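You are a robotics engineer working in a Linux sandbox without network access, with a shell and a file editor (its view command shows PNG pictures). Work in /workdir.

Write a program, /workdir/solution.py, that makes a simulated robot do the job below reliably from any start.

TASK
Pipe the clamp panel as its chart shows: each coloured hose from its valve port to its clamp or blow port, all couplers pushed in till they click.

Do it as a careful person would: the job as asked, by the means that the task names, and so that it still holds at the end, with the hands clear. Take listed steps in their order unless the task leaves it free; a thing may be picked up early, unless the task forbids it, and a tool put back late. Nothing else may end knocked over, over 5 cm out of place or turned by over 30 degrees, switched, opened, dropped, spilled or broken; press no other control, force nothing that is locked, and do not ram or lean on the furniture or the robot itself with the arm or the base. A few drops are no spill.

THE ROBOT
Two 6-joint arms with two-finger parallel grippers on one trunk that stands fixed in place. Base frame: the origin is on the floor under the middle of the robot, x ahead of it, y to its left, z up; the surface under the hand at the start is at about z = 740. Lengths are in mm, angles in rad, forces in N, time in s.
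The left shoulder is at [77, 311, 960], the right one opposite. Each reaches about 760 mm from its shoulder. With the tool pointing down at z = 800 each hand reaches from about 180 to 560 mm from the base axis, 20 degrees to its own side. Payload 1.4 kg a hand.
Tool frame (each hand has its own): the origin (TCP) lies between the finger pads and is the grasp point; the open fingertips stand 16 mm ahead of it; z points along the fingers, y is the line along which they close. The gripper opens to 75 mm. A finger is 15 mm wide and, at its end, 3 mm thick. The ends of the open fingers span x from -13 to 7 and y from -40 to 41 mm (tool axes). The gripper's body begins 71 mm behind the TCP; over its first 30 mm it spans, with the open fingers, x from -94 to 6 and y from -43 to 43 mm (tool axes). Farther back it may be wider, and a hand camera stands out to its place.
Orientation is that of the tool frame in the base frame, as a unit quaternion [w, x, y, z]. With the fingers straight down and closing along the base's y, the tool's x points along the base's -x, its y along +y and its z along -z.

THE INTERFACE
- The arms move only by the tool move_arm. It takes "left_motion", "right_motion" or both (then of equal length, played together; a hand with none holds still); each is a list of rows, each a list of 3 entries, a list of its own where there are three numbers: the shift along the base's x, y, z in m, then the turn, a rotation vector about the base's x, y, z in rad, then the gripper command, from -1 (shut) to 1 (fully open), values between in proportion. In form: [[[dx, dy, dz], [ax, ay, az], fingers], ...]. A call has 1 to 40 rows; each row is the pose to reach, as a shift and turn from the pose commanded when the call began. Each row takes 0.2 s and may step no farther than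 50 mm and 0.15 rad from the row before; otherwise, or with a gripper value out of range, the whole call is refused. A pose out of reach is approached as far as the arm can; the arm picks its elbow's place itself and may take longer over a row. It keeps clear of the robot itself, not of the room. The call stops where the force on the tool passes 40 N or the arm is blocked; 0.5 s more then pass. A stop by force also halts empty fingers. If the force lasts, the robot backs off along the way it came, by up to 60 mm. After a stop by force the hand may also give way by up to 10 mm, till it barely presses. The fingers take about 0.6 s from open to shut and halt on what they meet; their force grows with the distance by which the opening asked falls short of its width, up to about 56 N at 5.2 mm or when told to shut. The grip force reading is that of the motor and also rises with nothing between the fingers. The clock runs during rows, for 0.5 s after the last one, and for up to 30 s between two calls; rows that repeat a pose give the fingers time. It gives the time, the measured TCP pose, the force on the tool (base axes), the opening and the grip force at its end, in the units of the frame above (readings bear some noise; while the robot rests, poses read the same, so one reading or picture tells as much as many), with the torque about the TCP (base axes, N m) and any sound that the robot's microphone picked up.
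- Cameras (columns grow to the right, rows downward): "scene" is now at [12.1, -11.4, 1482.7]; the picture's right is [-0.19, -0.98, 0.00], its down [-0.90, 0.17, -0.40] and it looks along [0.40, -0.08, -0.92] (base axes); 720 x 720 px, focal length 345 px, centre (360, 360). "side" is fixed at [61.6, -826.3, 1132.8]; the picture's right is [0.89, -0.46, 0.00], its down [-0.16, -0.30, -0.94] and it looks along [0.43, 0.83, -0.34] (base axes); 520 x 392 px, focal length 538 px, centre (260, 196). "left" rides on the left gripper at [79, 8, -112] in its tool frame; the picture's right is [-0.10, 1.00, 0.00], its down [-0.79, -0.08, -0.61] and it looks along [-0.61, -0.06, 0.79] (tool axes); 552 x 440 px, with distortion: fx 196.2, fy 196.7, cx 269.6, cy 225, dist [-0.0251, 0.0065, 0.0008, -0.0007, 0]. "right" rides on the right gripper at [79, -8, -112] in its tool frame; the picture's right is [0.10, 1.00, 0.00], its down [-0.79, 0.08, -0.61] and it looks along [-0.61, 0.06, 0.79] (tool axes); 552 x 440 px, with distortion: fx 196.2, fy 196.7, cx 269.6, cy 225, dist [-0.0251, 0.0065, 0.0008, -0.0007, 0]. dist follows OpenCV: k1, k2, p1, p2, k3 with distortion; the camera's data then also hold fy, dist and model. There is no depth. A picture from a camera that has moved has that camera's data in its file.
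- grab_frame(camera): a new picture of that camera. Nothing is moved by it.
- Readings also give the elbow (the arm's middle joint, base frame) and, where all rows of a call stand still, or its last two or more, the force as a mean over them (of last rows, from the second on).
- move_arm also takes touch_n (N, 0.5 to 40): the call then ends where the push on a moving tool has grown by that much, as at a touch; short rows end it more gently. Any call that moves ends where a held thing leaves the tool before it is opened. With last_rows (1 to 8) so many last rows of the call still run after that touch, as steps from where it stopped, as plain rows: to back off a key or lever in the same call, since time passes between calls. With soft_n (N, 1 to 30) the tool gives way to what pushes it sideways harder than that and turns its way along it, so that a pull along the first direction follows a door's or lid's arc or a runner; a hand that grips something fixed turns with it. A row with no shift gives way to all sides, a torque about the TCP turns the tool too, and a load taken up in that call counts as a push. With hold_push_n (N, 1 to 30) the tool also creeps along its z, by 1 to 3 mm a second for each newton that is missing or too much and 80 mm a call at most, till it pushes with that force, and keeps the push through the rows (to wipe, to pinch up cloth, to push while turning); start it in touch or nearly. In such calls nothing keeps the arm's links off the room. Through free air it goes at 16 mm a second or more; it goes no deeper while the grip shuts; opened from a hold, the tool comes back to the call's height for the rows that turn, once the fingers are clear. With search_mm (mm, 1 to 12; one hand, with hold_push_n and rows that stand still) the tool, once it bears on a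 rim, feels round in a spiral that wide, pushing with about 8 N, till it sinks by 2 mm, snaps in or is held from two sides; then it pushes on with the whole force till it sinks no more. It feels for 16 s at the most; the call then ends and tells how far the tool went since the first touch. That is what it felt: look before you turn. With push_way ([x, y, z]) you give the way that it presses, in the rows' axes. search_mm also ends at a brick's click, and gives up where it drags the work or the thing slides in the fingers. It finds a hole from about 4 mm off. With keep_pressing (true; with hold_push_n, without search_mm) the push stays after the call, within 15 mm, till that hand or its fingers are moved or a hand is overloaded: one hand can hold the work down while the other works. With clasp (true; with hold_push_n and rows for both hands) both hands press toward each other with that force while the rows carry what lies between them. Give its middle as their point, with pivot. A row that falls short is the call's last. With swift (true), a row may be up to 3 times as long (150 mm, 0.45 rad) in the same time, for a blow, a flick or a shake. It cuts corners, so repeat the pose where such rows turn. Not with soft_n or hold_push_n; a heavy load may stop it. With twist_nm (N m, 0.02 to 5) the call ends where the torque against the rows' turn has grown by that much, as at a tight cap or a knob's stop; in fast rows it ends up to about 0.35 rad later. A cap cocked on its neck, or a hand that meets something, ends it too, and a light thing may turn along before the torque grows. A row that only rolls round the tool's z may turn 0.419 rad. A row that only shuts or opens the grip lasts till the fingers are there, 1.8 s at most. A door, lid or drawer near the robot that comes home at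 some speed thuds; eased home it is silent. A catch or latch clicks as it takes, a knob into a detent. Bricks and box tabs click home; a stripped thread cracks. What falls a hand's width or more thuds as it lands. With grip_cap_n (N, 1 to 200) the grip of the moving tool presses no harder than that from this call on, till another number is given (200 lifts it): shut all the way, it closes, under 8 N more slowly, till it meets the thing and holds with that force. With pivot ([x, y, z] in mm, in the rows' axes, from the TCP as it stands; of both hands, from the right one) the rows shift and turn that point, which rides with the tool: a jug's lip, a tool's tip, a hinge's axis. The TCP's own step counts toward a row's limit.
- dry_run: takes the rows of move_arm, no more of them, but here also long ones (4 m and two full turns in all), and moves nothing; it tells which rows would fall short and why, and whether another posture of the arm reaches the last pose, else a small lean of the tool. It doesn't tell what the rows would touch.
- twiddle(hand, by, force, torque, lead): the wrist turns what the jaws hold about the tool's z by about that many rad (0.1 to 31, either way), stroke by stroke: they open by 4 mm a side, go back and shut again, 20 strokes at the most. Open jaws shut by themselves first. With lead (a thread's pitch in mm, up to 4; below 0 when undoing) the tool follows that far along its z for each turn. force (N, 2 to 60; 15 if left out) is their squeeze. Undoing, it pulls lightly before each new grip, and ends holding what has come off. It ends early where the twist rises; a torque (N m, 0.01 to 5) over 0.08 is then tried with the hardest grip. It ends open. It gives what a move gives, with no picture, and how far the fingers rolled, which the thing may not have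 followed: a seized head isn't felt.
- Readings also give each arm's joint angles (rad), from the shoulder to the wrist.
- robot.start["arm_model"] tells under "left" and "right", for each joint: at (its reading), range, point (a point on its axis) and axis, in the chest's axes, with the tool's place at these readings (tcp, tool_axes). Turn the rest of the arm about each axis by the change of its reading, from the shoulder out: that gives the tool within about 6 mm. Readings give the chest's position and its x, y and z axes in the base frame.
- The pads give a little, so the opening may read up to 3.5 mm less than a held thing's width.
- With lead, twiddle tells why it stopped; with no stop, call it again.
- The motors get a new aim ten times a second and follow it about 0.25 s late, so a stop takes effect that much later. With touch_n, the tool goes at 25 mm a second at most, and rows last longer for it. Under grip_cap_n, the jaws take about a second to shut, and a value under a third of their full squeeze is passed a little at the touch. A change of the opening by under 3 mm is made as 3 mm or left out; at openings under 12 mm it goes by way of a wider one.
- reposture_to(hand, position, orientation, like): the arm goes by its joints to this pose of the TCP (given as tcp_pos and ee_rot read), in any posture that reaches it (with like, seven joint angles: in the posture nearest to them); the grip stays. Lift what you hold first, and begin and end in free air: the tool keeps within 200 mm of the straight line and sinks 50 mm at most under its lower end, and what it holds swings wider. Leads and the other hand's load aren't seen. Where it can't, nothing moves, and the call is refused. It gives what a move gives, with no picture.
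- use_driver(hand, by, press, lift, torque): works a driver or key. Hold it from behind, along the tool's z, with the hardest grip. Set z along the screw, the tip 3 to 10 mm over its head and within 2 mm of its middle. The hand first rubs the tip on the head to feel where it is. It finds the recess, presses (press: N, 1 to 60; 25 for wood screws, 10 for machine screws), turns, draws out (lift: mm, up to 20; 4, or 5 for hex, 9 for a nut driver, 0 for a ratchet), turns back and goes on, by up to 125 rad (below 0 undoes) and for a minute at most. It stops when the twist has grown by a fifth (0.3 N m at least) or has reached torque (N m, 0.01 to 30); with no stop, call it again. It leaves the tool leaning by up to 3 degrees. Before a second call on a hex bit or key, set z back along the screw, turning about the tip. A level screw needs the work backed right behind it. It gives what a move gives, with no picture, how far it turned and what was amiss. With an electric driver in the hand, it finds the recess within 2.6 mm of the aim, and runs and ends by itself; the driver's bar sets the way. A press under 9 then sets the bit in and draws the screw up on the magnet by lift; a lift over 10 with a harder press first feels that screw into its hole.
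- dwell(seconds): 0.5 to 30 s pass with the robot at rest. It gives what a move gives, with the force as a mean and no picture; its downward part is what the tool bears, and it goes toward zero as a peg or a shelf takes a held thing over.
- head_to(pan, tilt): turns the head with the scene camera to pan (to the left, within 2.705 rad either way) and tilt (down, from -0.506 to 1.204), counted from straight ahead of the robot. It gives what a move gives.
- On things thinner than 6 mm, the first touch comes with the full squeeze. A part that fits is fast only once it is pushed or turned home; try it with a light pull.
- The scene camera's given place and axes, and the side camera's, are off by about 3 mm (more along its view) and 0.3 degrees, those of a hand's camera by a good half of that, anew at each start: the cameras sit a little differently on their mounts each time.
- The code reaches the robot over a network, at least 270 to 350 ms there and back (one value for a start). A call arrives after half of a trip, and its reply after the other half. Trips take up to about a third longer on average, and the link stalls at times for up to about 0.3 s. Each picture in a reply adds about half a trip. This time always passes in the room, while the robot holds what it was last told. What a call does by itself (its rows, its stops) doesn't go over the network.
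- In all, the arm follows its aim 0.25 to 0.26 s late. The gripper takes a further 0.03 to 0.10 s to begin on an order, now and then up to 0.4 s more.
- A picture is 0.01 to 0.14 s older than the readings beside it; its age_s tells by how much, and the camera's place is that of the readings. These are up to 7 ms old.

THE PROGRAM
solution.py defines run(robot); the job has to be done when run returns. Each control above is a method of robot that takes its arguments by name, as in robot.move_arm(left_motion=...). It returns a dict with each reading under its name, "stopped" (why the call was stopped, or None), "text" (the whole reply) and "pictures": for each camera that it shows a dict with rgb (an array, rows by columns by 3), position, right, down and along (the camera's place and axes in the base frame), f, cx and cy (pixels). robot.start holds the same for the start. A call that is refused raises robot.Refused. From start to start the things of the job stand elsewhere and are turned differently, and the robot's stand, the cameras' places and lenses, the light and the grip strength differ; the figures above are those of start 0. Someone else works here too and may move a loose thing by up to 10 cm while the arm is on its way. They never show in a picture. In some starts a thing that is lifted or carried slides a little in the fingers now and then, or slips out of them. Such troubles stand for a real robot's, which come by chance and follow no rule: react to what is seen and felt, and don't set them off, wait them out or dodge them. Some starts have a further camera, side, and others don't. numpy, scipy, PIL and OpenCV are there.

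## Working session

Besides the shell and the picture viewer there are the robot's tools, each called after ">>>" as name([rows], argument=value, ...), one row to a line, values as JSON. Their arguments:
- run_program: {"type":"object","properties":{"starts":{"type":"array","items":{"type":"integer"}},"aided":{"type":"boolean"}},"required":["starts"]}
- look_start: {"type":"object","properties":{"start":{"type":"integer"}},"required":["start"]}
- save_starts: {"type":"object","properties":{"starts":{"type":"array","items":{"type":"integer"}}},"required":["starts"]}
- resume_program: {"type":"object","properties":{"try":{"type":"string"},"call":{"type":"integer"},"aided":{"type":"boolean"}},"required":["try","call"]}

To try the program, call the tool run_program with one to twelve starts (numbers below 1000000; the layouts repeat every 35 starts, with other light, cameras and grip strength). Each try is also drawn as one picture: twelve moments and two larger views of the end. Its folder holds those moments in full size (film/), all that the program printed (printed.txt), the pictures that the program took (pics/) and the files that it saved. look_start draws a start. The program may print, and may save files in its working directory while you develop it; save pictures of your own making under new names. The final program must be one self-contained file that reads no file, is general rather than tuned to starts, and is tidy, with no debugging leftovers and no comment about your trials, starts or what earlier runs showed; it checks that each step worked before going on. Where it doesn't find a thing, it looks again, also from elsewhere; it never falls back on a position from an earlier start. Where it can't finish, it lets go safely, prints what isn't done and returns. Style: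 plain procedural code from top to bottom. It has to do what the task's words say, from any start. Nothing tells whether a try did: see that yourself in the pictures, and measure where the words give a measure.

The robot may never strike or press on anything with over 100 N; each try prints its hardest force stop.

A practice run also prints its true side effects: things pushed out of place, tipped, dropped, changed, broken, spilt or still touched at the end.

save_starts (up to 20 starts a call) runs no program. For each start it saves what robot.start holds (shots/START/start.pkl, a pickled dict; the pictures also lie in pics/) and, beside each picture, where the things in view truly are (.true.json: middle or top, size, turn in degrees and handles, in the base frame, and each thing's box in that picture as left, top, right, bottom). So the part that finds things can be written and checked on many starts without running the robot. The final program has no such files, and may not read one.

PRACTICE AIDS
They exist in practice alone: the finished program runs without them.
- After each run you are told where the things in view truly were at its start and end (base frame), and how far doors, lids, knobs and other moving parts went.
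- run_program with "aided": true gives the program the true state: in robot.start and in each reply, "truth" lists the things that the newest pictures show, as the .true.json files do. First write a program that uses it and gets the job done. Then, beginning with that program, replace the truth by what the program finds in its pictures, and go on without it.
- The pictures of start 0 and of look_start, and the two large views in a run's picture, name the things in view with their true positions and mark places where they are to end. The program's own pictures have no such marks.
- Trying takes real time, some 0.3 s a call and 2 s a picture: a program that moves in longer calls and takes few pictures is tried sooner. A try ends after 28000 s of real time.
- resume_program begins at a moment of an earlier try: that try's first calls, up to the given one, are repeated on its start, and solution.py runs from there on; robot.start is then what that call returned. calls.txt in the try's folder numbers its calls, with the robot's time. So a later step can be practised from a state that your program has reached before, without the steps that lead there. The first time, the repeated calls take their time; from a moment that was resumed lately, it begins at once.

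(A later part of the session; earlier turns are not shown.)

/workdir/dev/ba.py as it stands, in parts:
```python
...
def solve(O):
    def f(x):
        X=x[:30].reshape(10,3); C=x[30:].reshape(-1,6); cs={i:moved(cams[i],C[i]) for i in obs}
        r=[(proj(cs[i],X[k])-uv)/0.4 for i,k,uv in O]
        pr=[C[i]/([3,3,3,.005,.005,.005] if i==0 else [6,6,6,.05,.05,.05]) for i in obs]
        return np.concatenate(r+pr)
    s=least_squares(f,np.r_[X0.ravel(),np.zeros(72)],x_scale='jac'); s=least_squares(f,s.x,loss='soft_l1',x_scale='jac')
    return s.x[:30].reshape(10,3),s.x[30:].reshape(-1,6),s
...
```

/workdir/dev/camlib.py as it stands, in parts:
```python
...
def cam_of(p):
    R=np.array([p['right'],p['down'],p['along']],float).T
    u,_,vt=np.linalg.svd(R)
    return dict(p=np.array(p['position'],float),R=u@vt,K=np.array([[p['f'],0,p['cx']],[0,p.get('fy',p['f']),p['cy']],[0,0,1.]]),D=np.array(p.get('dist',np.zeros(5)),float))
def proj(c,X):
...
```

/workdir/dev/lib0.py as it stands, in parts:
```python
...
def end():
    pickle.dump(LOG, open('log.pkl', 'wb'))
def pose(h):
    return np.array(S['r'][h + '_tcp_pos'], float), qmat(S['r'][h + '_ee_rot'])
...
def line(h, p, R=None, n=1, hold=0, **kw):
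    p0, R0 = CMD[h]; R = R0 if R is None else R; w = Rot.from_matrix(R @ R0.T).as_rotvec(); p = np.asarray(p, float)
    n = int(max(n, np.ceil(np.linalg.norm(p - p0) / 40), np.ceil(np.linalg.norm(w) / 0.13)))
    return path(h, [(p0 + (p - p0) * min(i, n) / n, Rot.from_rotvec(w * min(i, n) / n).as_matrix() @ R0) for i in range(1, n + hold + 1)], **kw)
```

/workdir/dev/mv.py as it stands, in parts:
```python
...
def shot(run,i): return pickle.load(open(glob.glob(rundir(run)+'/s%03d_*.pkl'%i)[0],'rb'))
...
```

View /workdir/view/a.png

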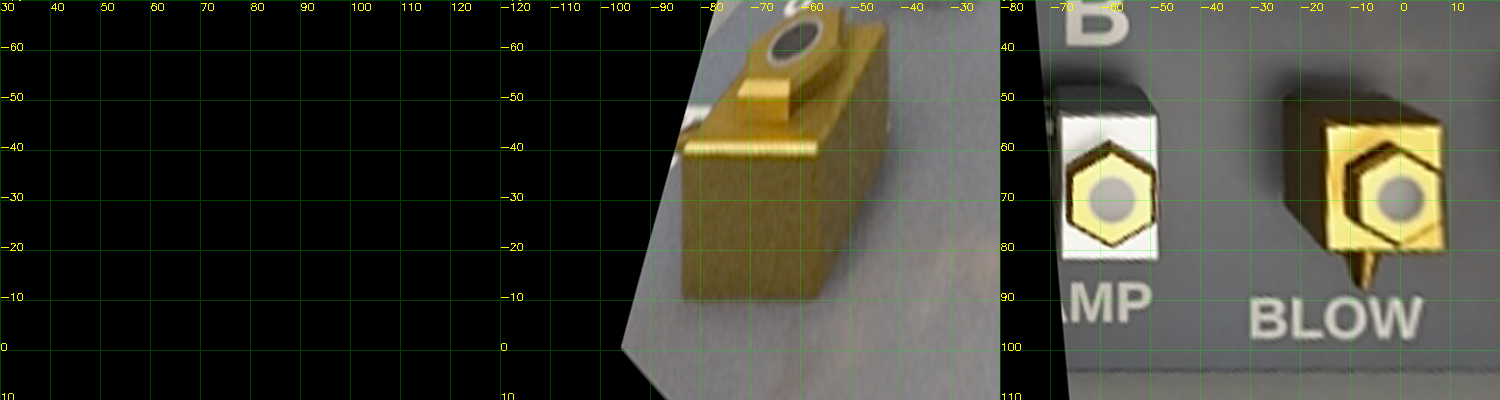

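```bash
mkdir -p /workdir/src && cd /workdir/src && cat > a_head.py <<'E'
"""Pipe the clamp panel: five hoses, each from its valve port to its clamp or blow port.

Lengths are in mm. A pose is a pair (position, rotation matrix) in the base frame.
"""
import cv2
import numpy as np
from scipy.optimize import least_squares
from scipy.spatial.transform import Rotation

HANDS = ("left", "right")
SIDE = {"left": 1.0, "right": -1.0}
OTHER = {"left": "right", "right": "left"}
UP = np.array([0.0, 0.0, 1.0])
TABLE_Z = 740.0
RANDOM = np.random.default_rng(0)

# The panel in its own frame: origin on the table under its middle, x to the valve block, y to the left.
PLATE_Z = 8.0
VALVE_PORTS = np.array([(70.0, y, 46.5) for y in (90, 45, 0, -45, -90)])
CLAMP_PORTS = np.array([(-70.0, y, 48.5) for y in (112, 58, 0, -58, -112)])
LAMPS = np.array([(102.5, y, 37.7) for y in VALVE_PORTS[:, 1]])
PLATE = ((-125, -150, 0), (125, 150, PLATE_Z))
BLOW_BLOCK = ((-83, -12, 8), (-57, 12, 40))
BLOCKS = ([((53, -115, 8), (87, 115, 38))]
          + [((87, y - 12, 8), (112, y + 12, 37)) for y in VALVE_PORTS[:, 1]]
          + [((-85, y - 10, 8), (-55, y + 10, 40)) for y in (112, 58, -58, -112)]
          + [((-82, y - 17, 8), (-58, y + 17, 36)) for y in (85, -85)]
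          + [((-81, y - 4, 12), (-59, y + 4, 35)) for y in (145, -145)])
# White lettering on the plate: text, left and right y, top and bottom x, stroke width.
LETTERING = [("1", 96.7, 83.3, 39.4, 19.6, 3.8), ("2", 52.1, 38.4, 39.4, 19.6, 3.6),
             ("3", 7.3, -6.5, 39.4, 19.6, 3.6), ("4", -37.0, -52.3, 39.4, 19.6, 3.6),
             ("5", -82.8, -96.7, 39.4, 19.6, 3.6),
             ("A", 119.9, 104.2, -27.6, -44.6, 3.3), ("B", 65.4, 50.5, -27.6, -44.6, 3.3),
             ("A", -50.0, -65.6, -27.6, -44.6, 3.3), ("B", -104.5, -119.4, -27.6, -44.6, 3.3),
             ("LEFT", 131.1, 97.5, -102.8, -112.4, 2.0), ("CLAMP", 92.8, 44.6, -102.8, -112.4, 2.0),
             ("BLOW", 21.0, -21.3, -106.4, -116.3, 2.0),
             ("RIGHT", -44.2, -82.6, -103.2, -112.3, 2.0), ("CLAMP", -86.8, -131.0, -103.2, -112.3, 2.0)]


# ---------------------------------------------------------------- geometry

def unit(v):
    v = np.asarray(v, float)
    return v / np.maximum(np.linalg.norm(v, axis=-1, keepdims=True), 1e-9)


def turn(vector):
    return Rotation.from_rotvec(vector).as_matrix()


def turn_between(start, end):
    return Rotation.from_matrix(end @ start.T).as_rotvec()


def to_base(pose, points):
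    return np.asarray(points, float) @ pose[1].T + pose[0]


def to_local(pose, points):
    return (np.asarray(points, float) - pose[0]) @ pose[1]


def compose(a, b):
    return to_base(a, b[0]), a[1] @ b[1]


def inverse(pose):
    return -pose[0] @ pose[1], pose[1].T


def nudged(pose, step):
    """The pose shifted by step[:3] and turned about its own origin by step[3:]."""
    return pose[0] + step[:3], turn(step[3:]) @ pose[1]


def step_between(start, end):
    return np.r_[end[0] - start[0], turn_between(start[1], end[1])]


def box_corners(box):
    return np.array([(box[i][0], box[j][1], box[k][2]) for i in (0, 1) for j in (0, 1) for k in (0, 1)], float)


def ring(centre, radius, corners):
    angles = np.arange(corners) * 2 * np.pi / corners
    return centre + radius * np.c_[np.cos(angles), np.sin(angles), np.zeros(corners)]

E
cat > c_cam.py <<'E'

# ---------------------------------------------------------------- pictures

def make_view(picture):
    """An undistorted picture with its camera matrix and the camera's pose as it was read."""
    matrix = np.array([[picture["f"], 0, picture["cx"]], [0, picture.get("fy", picture["f"]), picture["cy"]], [0, 0, 1.0]])
    rgb = np.asarray(picture["rgb"], np.float32)
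    if picture.get("dist") is not None:
        maps = cv2.initUndistortRectifyMap(matrix, np.asarray(picture["dist"], float), None, matrix,
                                           rgb.shape[1::-1], cv2.CV_32FC1)
        rgb = np.clip(cv2.remap(rgb, maps[0], maps[1], cv2.INTER_CUBIC, borderMode=cv2.BORDER_REPLICATE), 0, 255)
    axes = Rotation.from_matrix(np.array([picture["right"], picture["down"], picture["along"]], float).T).as_matrix()
    return {"rgb": rgb, "matrix": matrix, "pose": (np.array(picture["position"], float), axes),
            "hidden": np.zeros(rgb.shape[:2], bool)}


def project(view, points, pose=None):
    """Pixels (column, row) of points in the base frame."""
    local = to_local(pose or view["pose"], points)
    return local[..., :2] / np.maximum(local[..., 2:], 5.0) * view["matrix"].diagonal()[:2] + view["matrix"][:2, 2]


def rays(view, pixels):
    flat = (np.asarray(pixels, float) - view["matrix"][:2, 2]) / view["matrix"].diagonal()[:2]
    return unit(np.concatenate([flat, np.ones_like(flat[..., :1])], -1) @ view["pose"][1].T)


def sample(image, pixels):
    """Bilinear samples at a two-dimensional array of pixels."""
    return cv2.remap(image, pixels.astype(np.float32), None, cv2.INTER_LINEAR, borderMode=cv2.BORDER_REPLICATE)


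def warmth(rgb):
    return (rgb[..., 0] - rgb[..., 2]) / (rgb[..., 0] + rgb[..., 2] + 40)


def fill_hull(canvas, pixels, value):
    corners = np.round(np.clip(pixels, -2e4, 2e4) * 16).astype(np.int32)
    cv2.fillConvexPoly(canvas, cv2.convexHull(corners), value, cv2.LINE_8, 4)


# ---------------------------------------------------------------- the panel as a landmark

def draw_lettering():
    """The plate's lettering at 4 px/mm, as the robot reads it."""
    sheet = np.zeros((1000, 1200), np.uint8)
    for text, left, right, top, bottom, stroke in LETTERING:
        strokes = np.zeros((300, 1200), np.uint8)
        cv2.putText(strokes, text, (20, 250), cv2.FONT_HERSHEY_SIMPLEX, 8, 255, 1)
        if text == "1":
            cv2.line(strokes, (62, 250), (150, 250), 255)
        rows, cols = np.nonzero(strokes)
        ys = np.interp(cols, (cols.min(), cols.max()), (left - stroke / 2, right + stroke / 2))
        xs = np.interp(rows, (rows.min(), rows.max()), (top - stroke / 2, bottom + stroke / 2))
        for x, y in zip(xs, ys):
            cv2.circle(sheet, (round((150 - y) * 64), round((125 - x) * 64)), round(stroke * 30), 255, -1, cv2.LINE_8, 4)
    return sheet


SHEET = draw_lettering()


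def draw_panel(view, panel):
    """What the camera should see of the panel: one picture of its lettering, one of its brass and lamps."""
    zoom = 4
    height, width = view["rgb"].shape[:2]
    matrix = np.array([[zoom, 0, (zoom - 1) / 2], [0, zoom, (zoom - 1) / 2], [0, 0, 1]]) @ view["matrix"]
    big = {"matrix": matrix, "pose": compose(inverse(panel), view["pose"])}
    eye, axes = big["pose"]
    warp = matrix @ axes.T @ np.c_[(0, -0.25, 0), (-0.25, 0, 0), np.array([125, 150, PLATE_Z]) - eye]
    letters = cv2.warpPerspective(SHEET, warp, (width * zoom, height * zoom))
    brass = np.zeros_like(letters)
    solids = [(box_corners(box), 0) for box in BLOCKS] + [(box_corners(BLOW_BLOCK), 255)]
    solids.sort(key=lambda solid: -np.linalg.norm(solid[0].mean(0) - eye))
    solids += [(np.r_[ring(lamp - UP, 2.8, 8), ring(lamp + UP, 2.0, 8)], 255) for lamp in LAMPS]
    for port in sorted(np.r_[VALVE_PORTS, CLAMP_PORTS], key=lambda port: -np.linalg.norm(port - eye)):
        solids += [(np.r_[ring(port - 8.5 * UP, 10.8, 6), ring(port - UP, 10.8, 6)], 255), (ring(port, 5.0, 16), 0)]
    for corners, value in solids:
        if to_local(big["pose"], corners)[:, 2].max() > 5:
            fill_hull(letters, project(big, corners), 0)
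            fill_hull(brass, project(big, corners), value)
    return [cv2.GaussianBlur(cv2.resize(layer, (width, height), interpolation=cv2.INTER_AREA).astype(np.float32), (0, 0), 0.7)
            for layer in (letters, brass)]


def match_marks(view, panel, reach):
    """For each mark in sight: its place, its expected pixel, its match at all shifts within reach, its firmness."""
    marks = [(0, ((bottom - 3, right - 3, PLATE_Z), (top + 3, left + 3, PLATE_Z))) for _, left, right, top, bottom, _ in LETTERING]
    marks += [(1, (port - (11, 10, 8), port + (11, 10, 0))) for port in np.r_[VALVE_PORTS, CLAMP_PORTS]]
    marks += [(1, (lamp - (5, 5, 1), lamp + (5, 5, 1))) for lamp in LAMPS]
    drawn = draw_panel(view, panel)
    layers = [np.pad(layer, reach, mode="edge") for layer in (view["rgb"].min(2), warmth(view["rgb"]))]
    matches = []
    for layer, box in marks:
        corners = to_base(panel, box_corners(box))
        pixels = project(view, corners)
        (left, top), (right, bottom) = np.floor(pixels.min(0) - 0.5).astype(int), np.ceil(pixels.max(0) + 1.5).astype(int)
        if min(left, top) < 0 or right > drawn[0].shape[1] or bottom > drawn[0].shape[0]:
            continue
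        patch = drawn[layer][top:bottom, left:right]
        if to_local(view["pose"], corners)[:, 2].min() < 20 or patch.std() < 12 or view["hidden"][top:bottom, left:right].mean() > 0.1:
            continue
        fit = cv2.matchTemplate(layers[layer][top:bottom + 2 * reach, left:right + 2 * reach], patch, cv2.TM_CCOEFF_NORMED)
        slopes = np.stack(np.gradient(patch)[::-1], -1).reshape(-1, 2)
        values, vectors = np.linalg.eigh(slopes.T @ slopes)
        noise = 0.25 + 0.006 * max(patch.shape)
        firmness = np.sqrt(np.maximum(values, 0) / values[1])[:, None] * vectors.T / noise
        matches.append((corners.mean(0), project(view, corners.mean(0)), fit, firmness))
    return matches


def pixel_jacobian(view, points):
    steps = np.diag([0.1] * 3 + [1e-3] * 3)
    return np.stack([(project(view, points, nudged(view["pose"], step)) - project(view, points)) / step.sum() for step in steps], -1)


def peak_near(fit, guess, radius):
    """The sub-pixel shift and the height of the peak of a match near a guessed shift, or None."""
    reach = len(fit) // 2
    col, row = np.clip(np.round(guess).astype(int) + reach, radius, 2 * reach - radius)
    window = fit[row - radius:row + radius + 1, col - radius:col + radius + 1]
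    i, j = np.unravel_index(window.argmax(), window.shape)
    if min(i, j) == 0 or max(i, j) == 2 * radius or window[i, j] < 0.65:
        return None
    w = window[i - 1:i + 2, j - 1:j + 2].astype(float)
    mixed = (w[0, 0] + w[2, 2] - w[0, 2] - w[2, 0]) / 4
    curve = np.array([[w[1, 0] + w[1, 2] - 2 * w[1, 1], mixed], [mixed, w[0, 1] + w[2, 1] - 2 * w[1, 1]]])
    offset = -np.linalg.solve(curve - 1e-4 * np.eye(2), [(w[1, 2] - w[1, 0]) / 2, (w[2, 1] - w[0, 1]) / 2])
    return np.array([col + j, row + i]) - radius - reach + np.clip(offset, -1, 1), w[1, 1]


def register(view, panel, spread):
    """Correct a view's camera pose by the panel's marks, given the covariance of that pose.

    Returns the information matrix of what the marks told, or None if too few of them agree.
    """
    prior = view["pose"]
    trial = dict(view)
    for reach in (32, 5, 4):
        matches = match_marks(trial, panel, reach)
        if len(matches) < 4:
            return None
        shifts = np.zeros((len(matches), 2))
        if reach > 5:
            guesses = RANDOM.multivariate_normal(np.zeros(6), spread, 12000) * RANDOM.uniform(0.5, 2.0, (12000, 1))
            shifts = np.einsum("mij,gj->gmi", pixel_jacobian(trial, np.array([m[0] for m in matches])), guesses)
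            cells = np.clip(np.round(shifts).astype(int) + reach, 0, 2 * reach)
            votes = sum(cv2.GaussianBlur(cv2.dilate(np.maximum(m[2], 0) ** 3, np.ones((3, 3))), (0, 0), 1.0)
                        [cells[:, k, 1], cells[:, k, 0]] for k, m in enumerate(matches))
            shifts = shifts[votes.argmax()]
        peaks = [(m, peak_near(m[2], shift, 4 if reach > 4 else 3)) for m, shift in zip(matches, shifts)]
        peaks = [(m[0], m[1] + peak[0], m[3] * min(1.0, 0.1 / max(1 - peak[1], 0.01))) for m, peak in peaks if peak]
        if len(peaks) < 4:
            return None
        points, pixels, weights = (np.array(column) for column in zip(*peaks))
        whiten = np.linalg.cholesky(np.linalg.inv(spread)).T

        def misfit(step):
            errors = project(view, points, nudged(prior, step)) - pixels
            return np.r_[np.einsum("mij,mj->mi", weights, errors).ravel(), whiten @ step]

        step = least_squares(misfit, step_between(prior, trial["pose"]), loss="soft_l1", x_scale="jac").x
        result = least_squares(misfit, step, loss="cauchy", f_scale=1.5, x_scale="jac")
        trial["pose"] = nudged(prior, result.x)
    good = np.linalg.norm(project(trial, points) - pixels, axis=1) < 1.3
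    view["dbg"] = (points, pixels, good, len(matches))  # DEV
    if good.sum() < max(4, 0.35 * len(matches)):
        return None
    view["pose"] = trial["pose"]
    rows = np.einsum("mij,mjk->mik", weights[good], pixel_jacobian(view, points[good])).reshape(-1, 6)
    return rows.T @ rows


def find_panel(view):
    """The panel's pose from a picture taken from above, or None."""
    xs, ys = np.arange(700, 60, -2.0), np.arange(450, -450, -2.0)
    grid = np.stack(np.broadcast_arrays(xs[:, None], ys[None, :], TABLE_Z + PLATE_Z), -1)
    top = sample(view["rgb"].min(2), project(view, grid))
    top = np.clip(top - cv2.morphologyEx(top, cv2.MORPH_OPEN, np.ones((9, 9))), 0, 80)
    best = (-1.0, None)
    for yaw in np.arange(-30, 30.1, 1.5):
        spin = cv2.getRotationMatrix2D((74.5, 62), yaw, 1.0)
        pattern = cv2.warpAffine(cv2.resize(SHEET, (150, 125), interpolation=cv2.INTER_AREA), spin, (150, 125))
        fit = cv2.matchTemplate(top, cv2.GaussianBlur(pattern.astype(np.float32), (0, 0), 1.0), cv2.TM_CCOEFF_NORMED)
        _, score, _, (col, row) = cv2.minMaxLoc(fit)
        if score > best[0]:
            best = (score, (np.array([xs[row] - 124, ys[col] - 149, TABLE_Z]), turn(np.radians(yaw) * UP)))
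    panel = best[1]
    lever = np.r_[np.cross(UP, view["pose"][0] - panel[0]), UP]
    spread = np.diag([4.0, 4.0, 0.01, 1e-5, 1e-5, 1e-5]) ** 2 + np.outer(lever, lever) * 0.02 ** 2
    trial = dict(view)
    if register(trial, panel, spread) is None:
        return None
    view["dbg"] = trial["dbg"]  # DEV
    place, axes = compose(view["pose"], compose(inverse(trial["pose"]), panel))
    return np.r_[place[:2], TABLE_Z], turn(np.arctan2(axes[1, 0], axes[0, 0]) * UP)

E
cd ../dev && cat > t_reg.py <<'E'
import sys,time,glob
for f in sorted(glob.glob('/workdir/src/[a-c]_*.py')): exec(compile(open(f).read(),f,'exec'))
from mv import shot,tile,pickle
np.set_printoptions(precision=2,suppress=True,linewidth=200)
out={}
for run in ('11.12','11.26','11.19'):
    v=make_view(shot(run,0)['pic']); panel=find_panel(v); print(run,panel[0],np.degrees(np.arctan2(panel[1][1,0],panel[1][0,0])),v['dbg'][2].sum(),v['dbg'][3], to_base(panel,VALVE_PORTS[3]))
    R=[];t=time.time();s=''
    for i in range(1,53):
        d=shot(run,i); v=make_view(d['pic']); p0=v['pose']
        info=register(v,panel,np.diag([5,5,5,.04,.04,.04])**2)
        if info is None: s+=' X%d'%i; continue
        pts,pix,good,n=v['dbg']; e=project(v,pts)-pix
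        s+=' %d/%d:%.2f'%(good.sum(),n,np.sqrt((e[good]**2).mean()))
        R.append(dict(i=i,hand=d['cam'],r=d['r'],read=p0,pose=v['pose'],info=info,pts=to_local(panel,pts),pix=pix,good=good,matrix=v['matrix']))
    print(s,time.time()-t); out[run]=(panel,R)
pickle.dump(out,open('reg.pkl','wb'))
E
python3 t_reg.py
```

```text
11.12 [353.12  -4.34 740.  ] -0.2142801857723775 29 29 [422.95 -49.6  786.5 ]
 17/18:0.48 23/23:0.27 11/16:0.43 16/16:0.43 24/24:0.46 24/24:0.46 19/22:0.31 20/22:0.34 24/24:0.30 18/18:0.29 21/23:0.37 19/21:0.45 17/19:0.42 20/20:0.43 20/21:0.44 15/15:0.26 20/20:0.33 22/22:0.43 19/21:0.41 22/22:0.37 25/25:0.42 19/19:0.25 21/21:0.37 23/23:0.29 17/21:0.46 19/26:0.55 20/20:0.29 18/19:0.51 16/19:0.39 10/16:0.35 22/25:0.43 22/22:0.25 17/27:0.29 12/19:0.39 19/20:0.36 17/26:0.34 17/24:0.30 16/23:0.30 19/19:0.28 17/22:0.44 16/17:0.54 23/23:0.34 23/23:0.41 13/20:0.35 15/15:0.39 10/17:0.40 24/25:0.48 17/17:0.35 18/19:0.38 19/19:0.32 17/23:0.40 15/17:0.42 5.463961601257324
11.26 [351.97 -14.87 740.  ] -0.03213954602500164 20 29 [421.94 -59.91 786.5 ]
 18/19:0.43 22/22:0.27 15/18:0.41 17/18:0.42 25/25:0.44 28/28:0.46 22/23:0.30 23/24:0.35 24/24:0.33 18/18:0.27 21/23:0.37 23/23:0.51 19/22:0.47 20/21:0.38 20/21:0.40 16/16:0.29 19/19:0.32 22/22:0.39 20/22:0.44 25/25:0.38 25/25:0.41 21/21:0.29 21/21:0.33 23/23:0.30 17/22:0.42 20/27:0.47 22/22:0.29 21/21:0.44 20/22:0.41 13/19:0.46 23/27:0.40 23/23:0.25 17/28:0.28 14/21:0.31 21/22:0.32 19/29:0.33 22/28:0.41 18/24:0.31 23/23:0.28 22/25:0.41 17/19:0.49 25/25:0.34 24/24:0.37 13/20:0.31 17/17:0.35 12/17:0.45 23/25:0.42 20/20:0.36 21/23:0.32 22/22:0.31 18/24:0.40 15/17:0.41 5.3583338260650635
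11.19 [348.77  -3.07 740.  ] 0.19457297805934753 29 29 [418.93 -47.84 786.5 ]
 20/21:0.50 24/24:0.26 14/18:0.43 18/18:0.43 25/25:0.44 24/26:0.43 22/24:0.28 24/25:0.36 25/25:0.27 19/19:0.24 21/23:0.37 23/24:0.48 19/23:0.42 20/21:0.39 21/22:0.42 17/17:0.30 20/20:0.36 22/22:0.37 20/22:0.45 24/24:0.37 24/25:0.40 21/21:0.27 21/21:0.32 23/23:0.26 21/23:0.45 19/27:0.41 22/22:0.32 18/21:0.44 17/21:0.37 11/18:0.40 22/27:0.47 23/23:0.30 17/27:0.32 13/20:0.35 21/22:0.35 15/27:0.27 20/27:0.38 17/23:0.37 22/22:0.34 22/25:0.40 15/19:0.49 24/25:0.40 21/24:0.38 13/20:0.37 17/17:0.41 12/17:0.44 22/25:0.42 21/21:0.41 21/23:0.36 22/22:0.34 19/24:0.41 15/17:0.47 5.239020586013794
```

```bash
cd /workdir && ls -la . src dev runs && cat src/a_head.py && cat src/c_cam.py
```

```text
.:
total 44
drwxr-xr-x  9 agent agent 4096 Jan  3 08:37 .
drwxr-xr-x 22 root  root  4096 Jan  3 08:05 ..
drwxr-xr-x  2 agent agent 4096 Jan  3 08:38 dev
drwxr-xr-x  2 agent agent 4096 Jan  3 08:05 pics
drwxr-xr-x 13 agent agent 4096 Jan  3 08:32 runs
drwxr-xr-x 37 agent agent 4096 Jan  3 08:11 shots
-rw-r--r--  1 agent agent 7387 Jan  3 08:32 solution.py
drwxr-xr-x  2 agent agent 4096 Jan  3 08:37 src
drwxr-xr-x  3 agent agent 4096 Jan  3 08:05 start0
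drwxr-xr-x  2 agent agent 4096 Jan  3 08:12 view

dev:
total 1072
drwxr-xr-x 2 agent agent   4096 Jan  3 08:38 .
drwxr-xr-x 9 agent agent   4096 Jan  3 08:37 ..
-rw-r--r-- 1 agent agent   9462 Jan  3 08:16 ba.pkl
-rw-r--r-- 1 agent agent   3410 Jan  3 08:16 ba.py
-rw-r--r-- 1 agent agent   4736 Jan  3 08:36 ba2.pkl
-rw-r--r-- 1 agent agent    956 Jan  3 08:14 camlib.py
-rw-r--r-- 1 agent agent    855 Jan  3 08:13 e1.py
-rw-r--r-- 1 agent agent    503 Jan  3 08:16 e2.py
-rw-r--r-- 1 agent agent    593 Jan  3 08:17 e3.py
-rw-r--r-- 1 agent agent    598 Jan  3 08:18 e4.py
-rw-r--r-- 1 agent agent    356 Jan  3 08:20 e5.py
-rw-r--r-- 1 agent agent    379 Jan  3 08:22 e6.py
-rw-r--r-- 1 agent agent    899 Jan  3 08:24 e7.py
-rw-r--r-- 1 agent agent   1649 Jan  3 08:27 e8.py
-rw-r--r-- 1 agent agent   1470 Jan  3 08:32 e9.py
-rw-r--r-- 1 agent agent   1013 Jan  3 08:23 idk.py
-rw-r--r-- 1 agent agent   5917 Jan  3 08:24 lib0.py
-rw-r--r-- 1 agent agent    493 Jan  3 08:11 mont.py
-rw-r--r-- 1 agent agent   1045 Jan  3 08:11 mont2.py
-rw-r--r-- 1 agent agent   1318 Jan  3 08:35 mv.py
-rw-r--r-- 1 agent agent   1239 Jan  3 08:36 pan1.py
-rw-r--r-- 1 agent agent   2044 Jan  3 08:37 pan2.py
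-rw-r--r-- 1 agent agent   1673 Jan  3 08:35 rect.py
-rw-r--r-- 1 agent agent 982709 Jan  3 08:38 reg.pkl
-rw-r--r-- 1 agent agent   1020 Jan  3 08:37 t_reg.py

runs:
total 52
drwxr-xr-x 13 agent agent 4096 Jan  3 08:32 .
drwxr-xr-x  9 agent agent 4096 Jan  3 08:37 ..
drwxr-xr-x  4 agent agent 4096 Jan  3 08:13 003_start12
drwxr-xr-x  4 agent agent 4096 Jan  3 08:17 004_start12
drwxr-xr-x  4 agent agent 4096 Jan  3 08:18 005_start12
drwxr-xr-x  4 agent agent 4096 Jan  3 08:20 006_start12
drwxr-xr-x  4 agent agent 4096 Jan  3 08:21 007_start12
drwxr-xr-x  4 agent agent 4096 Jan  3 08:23 008_start12
drwxr-xr-x  4 agent agent 4096 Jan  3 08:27 009_start12
drwxr-xr-x  4 agent agent 4096 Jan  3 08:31 010_start12
drwxr-xr-x  4 agent agent 4096 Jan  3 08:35 011_start12
drwxr-xr-x  4 agent agent 4096 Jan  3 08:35 011_start19
drwxr-xr-x  4 agent agent 4096 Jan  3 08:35 011_start26

src:
total 24
drwxr-xr-x 2 agent agent  4096 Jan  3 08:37 .
drwxr-xr-x 9 agent agent  4096 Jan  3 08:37 ..
-rw-r--r-- 1 agent agent  3251 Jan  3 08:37 a_head.py
-rw-r--r-- 1 agent agent 10816 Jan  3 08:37 c_cam.py
"""Pipe the clamp panel: five hoses, each from its valve port to its clamp or blow port.

Lengths are in mm. A pose is a pair (position, rotation matrix) in the base frame.
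"""
import cv2
import numpy as np
from scipy.optimize import least_squares
from scipy.spatial.transform import Rotation

HANDS = ("left", "right")
SIDE = {"left": 1.0, "right": -1.0}
OTHER = {"left": "right", "right": "left"}
UP = np.array([0.0, 0.0, 1.0])
TABLE_Z = 740.0
RANDOM = np.random.default_rng(0)

# The panel in its own frame: origin on the table under its middle, x to the valve block, y to the left.
PLATE_Z = 8.0
VALVE_PORTS = np.array([(70.0, y, 46.5) for y in (90, 45, 0, -45, -90)])
CLAMP_PORTS = np.array([(-70.0, y, 48.5) for y in (112, 58, 0, -58, -112)])
LAMPS = np.array([(102.5, y, 37.7) for y in VALVE_PORTS[:, 1]])
PLATE = ((-125, -150, 0), (125, 150, PLATE_Z))
BLOW_BLOCK = ((-83, -12, 8), (-57, 12, 40))
BLOCKS = ([((53, -115, 8), (87, 115, 38))]
          + [((87, y - 12, 8), (112, y + 12, 37)) for y in VALVE_PORTS[:, 1]]
          + [((-85, y - 10, 8), (-55, y + 10, 40)) for y in (112, 58, -58, -112)]
          + [((-82, y - 17, 8), (-58, y + 17, 36)) for y in (85, -85)]
          + [((-81, y - 4, 12), (-59, y + 4, 35)) for y in (145, -145)])
# White lettering on the plate: text, left and right y, top and bottom x, stroke width.
LETTERING = [("1", 96.7, 83.3, 39.4, 19.6, 3.8), ("2", 52.1, 38.4, 39.4, 19.6, 3.6),
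             ("3", 7.3, -6.5, 39.4, 19.6, 3.6), ("4", -37.0, -52.3, 39.4, 19.6, 3.6),
             ("5", -82.8, -96.7, 39.4, 19.6, 3.6),
             ("A", 119.9, 104.2, -27.6, -44.6, 3.3), ("B", 65.4, 50.5, -27.6, -44.6, 3.3),
             ("A", -50.0, -65.6, -27.6, -44.6, 3.3), ("B", -104.5, -119.4, -27.6, -44.6, 3.3),
             ("LEFT", 131.1, 97.5, -102.8, -112.4, 2.0), ("CLAMP", 92.8, 44.6, -102.8, -112.4, 2.0),
             ("BLOW", 21.0, -21.3, -106.4, -116.3, 2.0),
             ("RIGHT", -44.2, -82.6, -103.2, -112.3, 2.0), ("CLAMP", -86.8, -131.0, -103.2, -112.3, 2.0)]


# ---------------------------------------------------------------- geometry

def unit(v):
    v = np.asarray(v, float)
    return v / np.maximum(np.linalg.norm(v, axis=-1, keepdims=True), 1e-9)


def turn(vector):
    return Rotation.from_rotvec(vector).as_matrix()


def turn_between(start, end):
    return Rotation.from_matrix(end @ start.T).as_rotvec()


def to_base(pose, points):
    return np.asarray(points, float) @ pose[1].T + pose[0]


def to_local(pose, points):
    return (np.asarray(points, float) - pose[0]) @ pose[1]


def compose(a, b):
    return to_base(a, b[0]), a[1] @ b[1]


def inverse(pose):
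    return -pose[0] @ pose[1], pose[1].T


def nudged(pose, step):
    """The pose shifted by step[:3] and turned about its own origin by step[3:]."""
    return pose[0] + step[:3], turn(step[3:]) @ pose[1]


def step_between(start, end):
    return np.r_[end[0] - start[0], turn_between(start[1], end[1])]


def box_corners(box):
    return np.array([(box[i][0], box[j][1], box[k][2]) for i in (0, 1) for j in (0, 1) for k in (0, 1)], float)


def ring(centre, radius, corners):
    angles = np.arange(corners) * 2 * np.pi / corners
    return centre + radius * np.c_[np.cos(angles), np.sin(angles), np.zeros(corners)]


# ---------------------------------------------------------------- pictures

def make_view(picture):
    """An undistorted picture with its camera matrix and the camera's pose as it was read."""
    matrix = np.array([[picture["f"], 0, picture["cx"]], [0, picture.get("fy", picture["f"]), picture["cy"]], [0, 0, 1.0]])
    rgb = np.asarray(picture["rgb"], np.float32)
    if picture.get("dist") is not None:
        maps = cv2.initUndistortRectifyMap(matrix, np.asarray(picture["dist"], float), None, matrix,
                                           rgb.shape[1::-1], cv2.CV_32FC1)
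        rgb = np.clip(cv2.remap(rgb, maps[0], maps[1], cv2.INTER_CUBIC, borderMode=cv2.BORDER_REPLICATE), 0, 255)
    axes = Rotation.from_matrix(np.array([picture["right"], picture["down"], picture["along"]], float).T).as_matrix()
    return {"rgb": rgb, "matrix": matrix, "pose": (np.array(picture["position"], float), axes),
            "hidden": np.zeros(rgb.shape[:2], bool)}


def project(view, points, pose=None):
    """Pixels (column, row) of points in the base frame."""
    local = to_local(pose or view["pose"], points)
    return local[..., :2] / np.maximum(local[..., 2:], 5.0) * view["matrix"].diagonal()[:2] + view["matrix"][:2, 2]


def rays(view, pixels):
    flat = (np.asarray(pixels, float) - view["matrix"][:2, 2]) / view["matrix"].diagonal()[:2]
    return unit(np.concatenate([flat, np.ones_like(flat[..., :1])], -1) @ view["pose"][1].T)


def sample(image, pixels):
    """Bilinear samples at a two-dimensional array of pixels."""
    return cv2.remap(image, pixels.astype(np.float32), None, cv2.INTER_LINEAR, borderMode=cv2.BORDER_REPLICATE)


def warmth(rgb):
    return (rgb[..., 0] - rgb[..., 2]) / (rgb[..., 0] + rgb[..., 2] + 40)


def fill_hull(canvas, pixels, value):
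    corners = np.round(np.clip(pixels, -2e4, 2e4) * 16).astype(np.int32)
    cv2.fillConvexPoly(canvas, cv2.convexHull(corners), value, cv2.LINE_8, 4)


# ---------------------------------------------------------------- the panel as a landmark

def draw_lettering():
    """The plate's lettering at 4 px/mm, as the robot reads it."""
    sheet = np.zeros((1000, 1200), np.uint8)
    for text, left, right, top, bottom, stroke in LETTERING:
        strokes = np.zeros((300, 1200), np.uint8)
        cv2.putText(strokes, text, (20, 250), cv2.FONT_HERSHEY_SIMPLEX, 8, 255, 1)
        if text == "1":
            cv2.line(strokes, (62, 250), (150, 250), 255)
        rows, cols = np.nonzero(strokes)
        ys = np.interp(cols, (cols.min(), cols.max()), (left - stroke / 2, right + stroke / 2))
        xs = np.interp(rows, (rows.min(), rows.max()), (top - stroke / 2, bottom + stroke / 2))
        for x, y in zip(xs, ys):
            cv2.circle(sheet, (round((150 - y) * 64), round((125 - x) * 64)), round(stroke * 30), 255, -1, cv2.LINE_8, 4)
    return sheet


SHEET = draw_lettering()


def draw_panel(view, panel):
    """What the camera should see of the panel: one picture of its lettering, one of its brass and lamps."""
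    zoom = 4
    height, width = view["rgb"].shape[:2]
    matrix = np.array([[zoom, 0, (zoom - 1) / 2], [0, zoom, (zoom - 1) / 2], [0, 0, 1]]) @ view["matrix"]
    big = {"matrix": matrix, "pose": compose(inverse(panel), view["pose"])}
    eye, axes = big["pose"]
    warp = matrix @ axes.T @ np.c_[(0, -0.25, 0), (-0.25, 0, 0), np.array([125, 150, PLATE_Z]) - eye]
    letters = cv2.warpPerspective(SHEET, warp, (width * zoom, height * zoom))
    brass = np.zeros_like(letters)
    solids = [(box_corners(box), 0) for box in BLOCKS] + [(box_corners(BLOW_BLOCK), 255)]
    solids.sort(key=lambda solid: -np.linalg.norm(solid[0].mean(0) - eye))
    solids += [(np.r_[ring(lamp - UP, 2.8, 8), ring(lamp + UP, 2.0, 8)], 255) for lamp in LAMPS]
    for port in sorted(np.r_[VALVE_PORTS, CLAMP_PORTS], key=lambda port: -np.linalg.norm(port - eye)):
        solids += [(np.r_[ring(port - 8.5 * UP, 10.8, 6), ring(port - UP, 10.8, 6)], 255), (ring(port, 5.0, 16), 0)]
    for corners, value in solids:
        if to_local(big["pose"], corners)[:, 2].max() > 5:
            fill_hull(letters, project(big, corners), 0)
            fill_hull(brass, project(big, corners), value)
    return [cv2.GaussianBlur(cv2.resize(layer, (width, height), interpolation=cv2.INTER_AREA).astype(np.float32), (0, 0), 0.7)
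            for layer in (letters, brass)]


def match_marks(view, panel, reach):
    """For each mark in sight: its place, its expected pixel, its match at all shifts within reach, its firmness."""
    marks = [(0, ((bottom - 3, right - 3, PLATE_Z), (top + 3, left + 3, PLATE_Z))) for _, left, right, top, bottom, _ in LETTERING]
    marks += [(1, (port - (11, 10, 8), port + (11, 10, 0))) for port in np.r_[VALVE_PORTS, CLAMP_PORTS]]
    marks += [(1, (lamp - (5, 5, 1), lamp + (5, 5, 1))) for lamp in LAMPS]
    drawn = draw_panel(view, panel)
    layers = [np.pad(layer, reach, mode="edge") for layer in (view["rgb"].min(2), warmth(view["rgb"]))]
    matches = []
    for layer, box in marks:
        corners = to_base(panel, box_corners(box))
        pixels = project(view, corners)
        (left, top), (right, bottom) = np.floor(pixels.min(0) - 0.5).astype(int), np.ceil(pixels.max(0) + 1.5).astype(int)
        if min(left, top) < 0 or right > drawn[0].shape[1] or bottom > drawn[0].shape[0]:
            continue
        patch = drawn[layer][top:bottom, left:right]
        if to_local(view["pose"], corners)[:, 2].min() < 20 or patch.std() < 12 or view["hidden"][top:bottom, left:right].mean() > 0.1:
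            continue
        fit = cv2.matchTemplate(layers[layer][top:bottom + 2 * reach, left:right + 2 * reach], patch, cv2.TM_CCOEFF_NORMED)
        slopes = np.stack(np.gradient(patch)[::-1], -1).reshape(-1, 2)
        values, vectors = np.linalg.eigh(slopes.T @ slopes)
        noise = 0.25 + 0.006 * max(patch.shape)
        firmness = np.sqrt(np.maximum(values, 0) / values[1])[:, None] * vectors.T / noise
        matches.append((corners.mean(0), project(view, corners.mean(0)), fit, firmness))
    return matches


def pixel_jacobian(view, points):
    steps = np.diag([0.1] * 3 + [1e-3] * 3)
    return np.stack([(project(view, points, nudged(view["pose"], step)) - project(view, points)) / step.sum() for step in steps], -1)


def peak_near(fit, guess, radius):
    """The sub-pixel shift and the height of the peak of a match near a guessed shift, or None."""
    reach = len(fit) // 2
    col, row = np.clip(np.round(guess).astype(int) + reach, radius, 2 * reach - radius)
    window = fit[row - radius:row + radius + 1, col - radius:col + radius + 1]
    i, j = np.unravel_index(window.argmax(), window.shape)
    if min(i, j) == 0 or max(i, j) == 2 * radius or window[i, j] < 0.65:
        return None
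    w = window[i - 1:i + 2, j - 1:j + 2].astype(float)
    mixed = (w[0, 0] + w[2, 2] - w[0, 2] - w[2, 0]) / 4
    curve = np.array([[w[1, 0] + w[1, 2] - 2 * w[1, 1], mixed], [mixed, w[0, 1] + w[2, 1] - 2 * w[1, 1]]])
    offset = -np.linalg.solve(curve - 1e-4 * np.eye(2), [(w[1, 2] - w[1, 0]) / 2, (w[2, 1] - w[0, 1]) / 2])
    return np.array([col + j, row + i]) - radius - reach + np.clip(offset, -1, 1), w[1, 1]


def register(view, panel, spread):
    """Correct a view's camera pose by the panel's marks, given the covariance of that pose.

    Returns the information matrix of what the marks told, or None if too few of them agree.
    """
    prior = view["pose"]
    trial = dict(view)
    for reach in (32, 5, 4):
        matches = match_marks(trial, panel, reach)
        if len(matches) < 4:
            return None
        shifts = np.zeros((len(matches), 2))
        if reach > 5:
            guesses = RANDOM.multivariate_normal(np.zeros(6), spread, 12000) * RANDOM.uniform(0.5, 2.0, (12000, 1))
            shifts = np.einsum("mij,gj->gmi", pixel_jacobian(trial, np.array([m[0] for m in matches])), guesses)
            cells = np.clip(np.round(shifts).astype(int) + reach, 0, 2 * reach)
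            votes = sum(cv2.GaussianBlur(cv2.dilate(np.maximum(m[2], 0) ** 3, np.ones((3, 3))), (0, 0), 1.0)
                        [cells[:, k, 1], cells[:, k, 0]] for k, m in enumerate(matches))
            shifts = shifts[votes.argmax()]
        peaks = [(m, peak_near(m[2], shift, 4 if reach > 4 else 3)) for m, shift in zip(matches, shifts)]
        peaks = [(m[0], m[1] + peak[0], m[3] * min(1.0, 0.1 / max(1 - peak[1], 0.01))) for m, peak in peaks if peak]
        if len(peaks) < 4:
            return None
        points, pixels, weights = (np.array(column) for column in zip(*peaks))
        whiten = np.linalg.cholesky(np.linalg.inv(spread)).T

        def misfit(step):
            errors = project(view, points, nudged(prior, step)) - pixels
            return np.r_[np.einsum("mij,mj->mi", weights, errors).ravel(), whiten @ step]

        step = least_squares(misfit, step_between(prior, trial["pose"]), loss="soft_l1", x_scale="jac").x
        result = least_squares(misfit, step, loss="cauchy", f_scale=1.5, x_scale="jac")
        trial["pose"] = nudged(prior, result.x)
    good = np.linalg.norm(project(trial, points) - pixels, axis=1) < 1.3
    view["dbg"] = (points, pixels, good, len(matches))  # DEV
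    if good.sum() < max(4, 0.35 * len(matches)):
        return None
    view["pose"] = trial["pose"]
    rows = np.einsum("mij,mjk->mik", weights[good], pixel_jacobian(view, points[good])).reshape(-1, 6)
    return rows.T @ rows


def find_panel(view):
    """The panel's pose from a picture taken from above, or None."""
    xs, ys = np.arange(700, 60, -2.0), np.arange(450, -450, -2.0)
    grid = np.stack(np.broadcast_arrays(xs[:, None], ys[None, :], TABLE_Z + PLATE_Z), -1)
    top = sample(view["rgb"].min(2), project(view, grid))
    top = np.clip(top - cv2.morphologyEx(top, cv2.MORPH_OPEN, np.ones((9, 9))), 0, 80)
    best = (-1.0, None)
    for yaw in np.arange(-30, 30.1, 1.5):
        spin = cv2.getRotationMatrix2D((74.5, 62), yaw, 1.0)
        pattern = cv2.warpAffine(cv2.resize(SHEET, (150, 125), interpolation=cv2.INTER_AREA), spin, (150, 125))
        fit = cv2.matchTemplate(top, cv2.GaussianBlur(pattern.astype(np.float32), (0, 0), 1.0), cv2.TM_CCOEFF_NORMED)
        _, score, _, (col, row) = cv2.minMaxLoc(fit)
        if score > best[0]:
            best = (score, (np.array([xs[row] - 124, ys[col] - 149, TABLE_Z]), turn(np.radians(yaw) * UP)))
    panel = best[1]
    lever = np.r_[np.cross(UP, view["pose"][0] - panel[0]), UP]
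    spread = np.diag([4.0, 4.0, 0.01, 1e-5, 1e-5, 1e-5]) ** 2 + np.outer(lever, lever) * 0.02 ** 2
    trial = dict(view)
    if register(trial, panel, spread) is None:
        return None
    view["dbg"] = trial["dbg"]  # DEV
    place, axes = compose(view["pose"], compose(inverse(trial["pose"]), panel))
    return np.r_[place[:2], TABLE_Z], turn(np.arctan2(axes[1, 0], axes[0, 0]) * UP)
```

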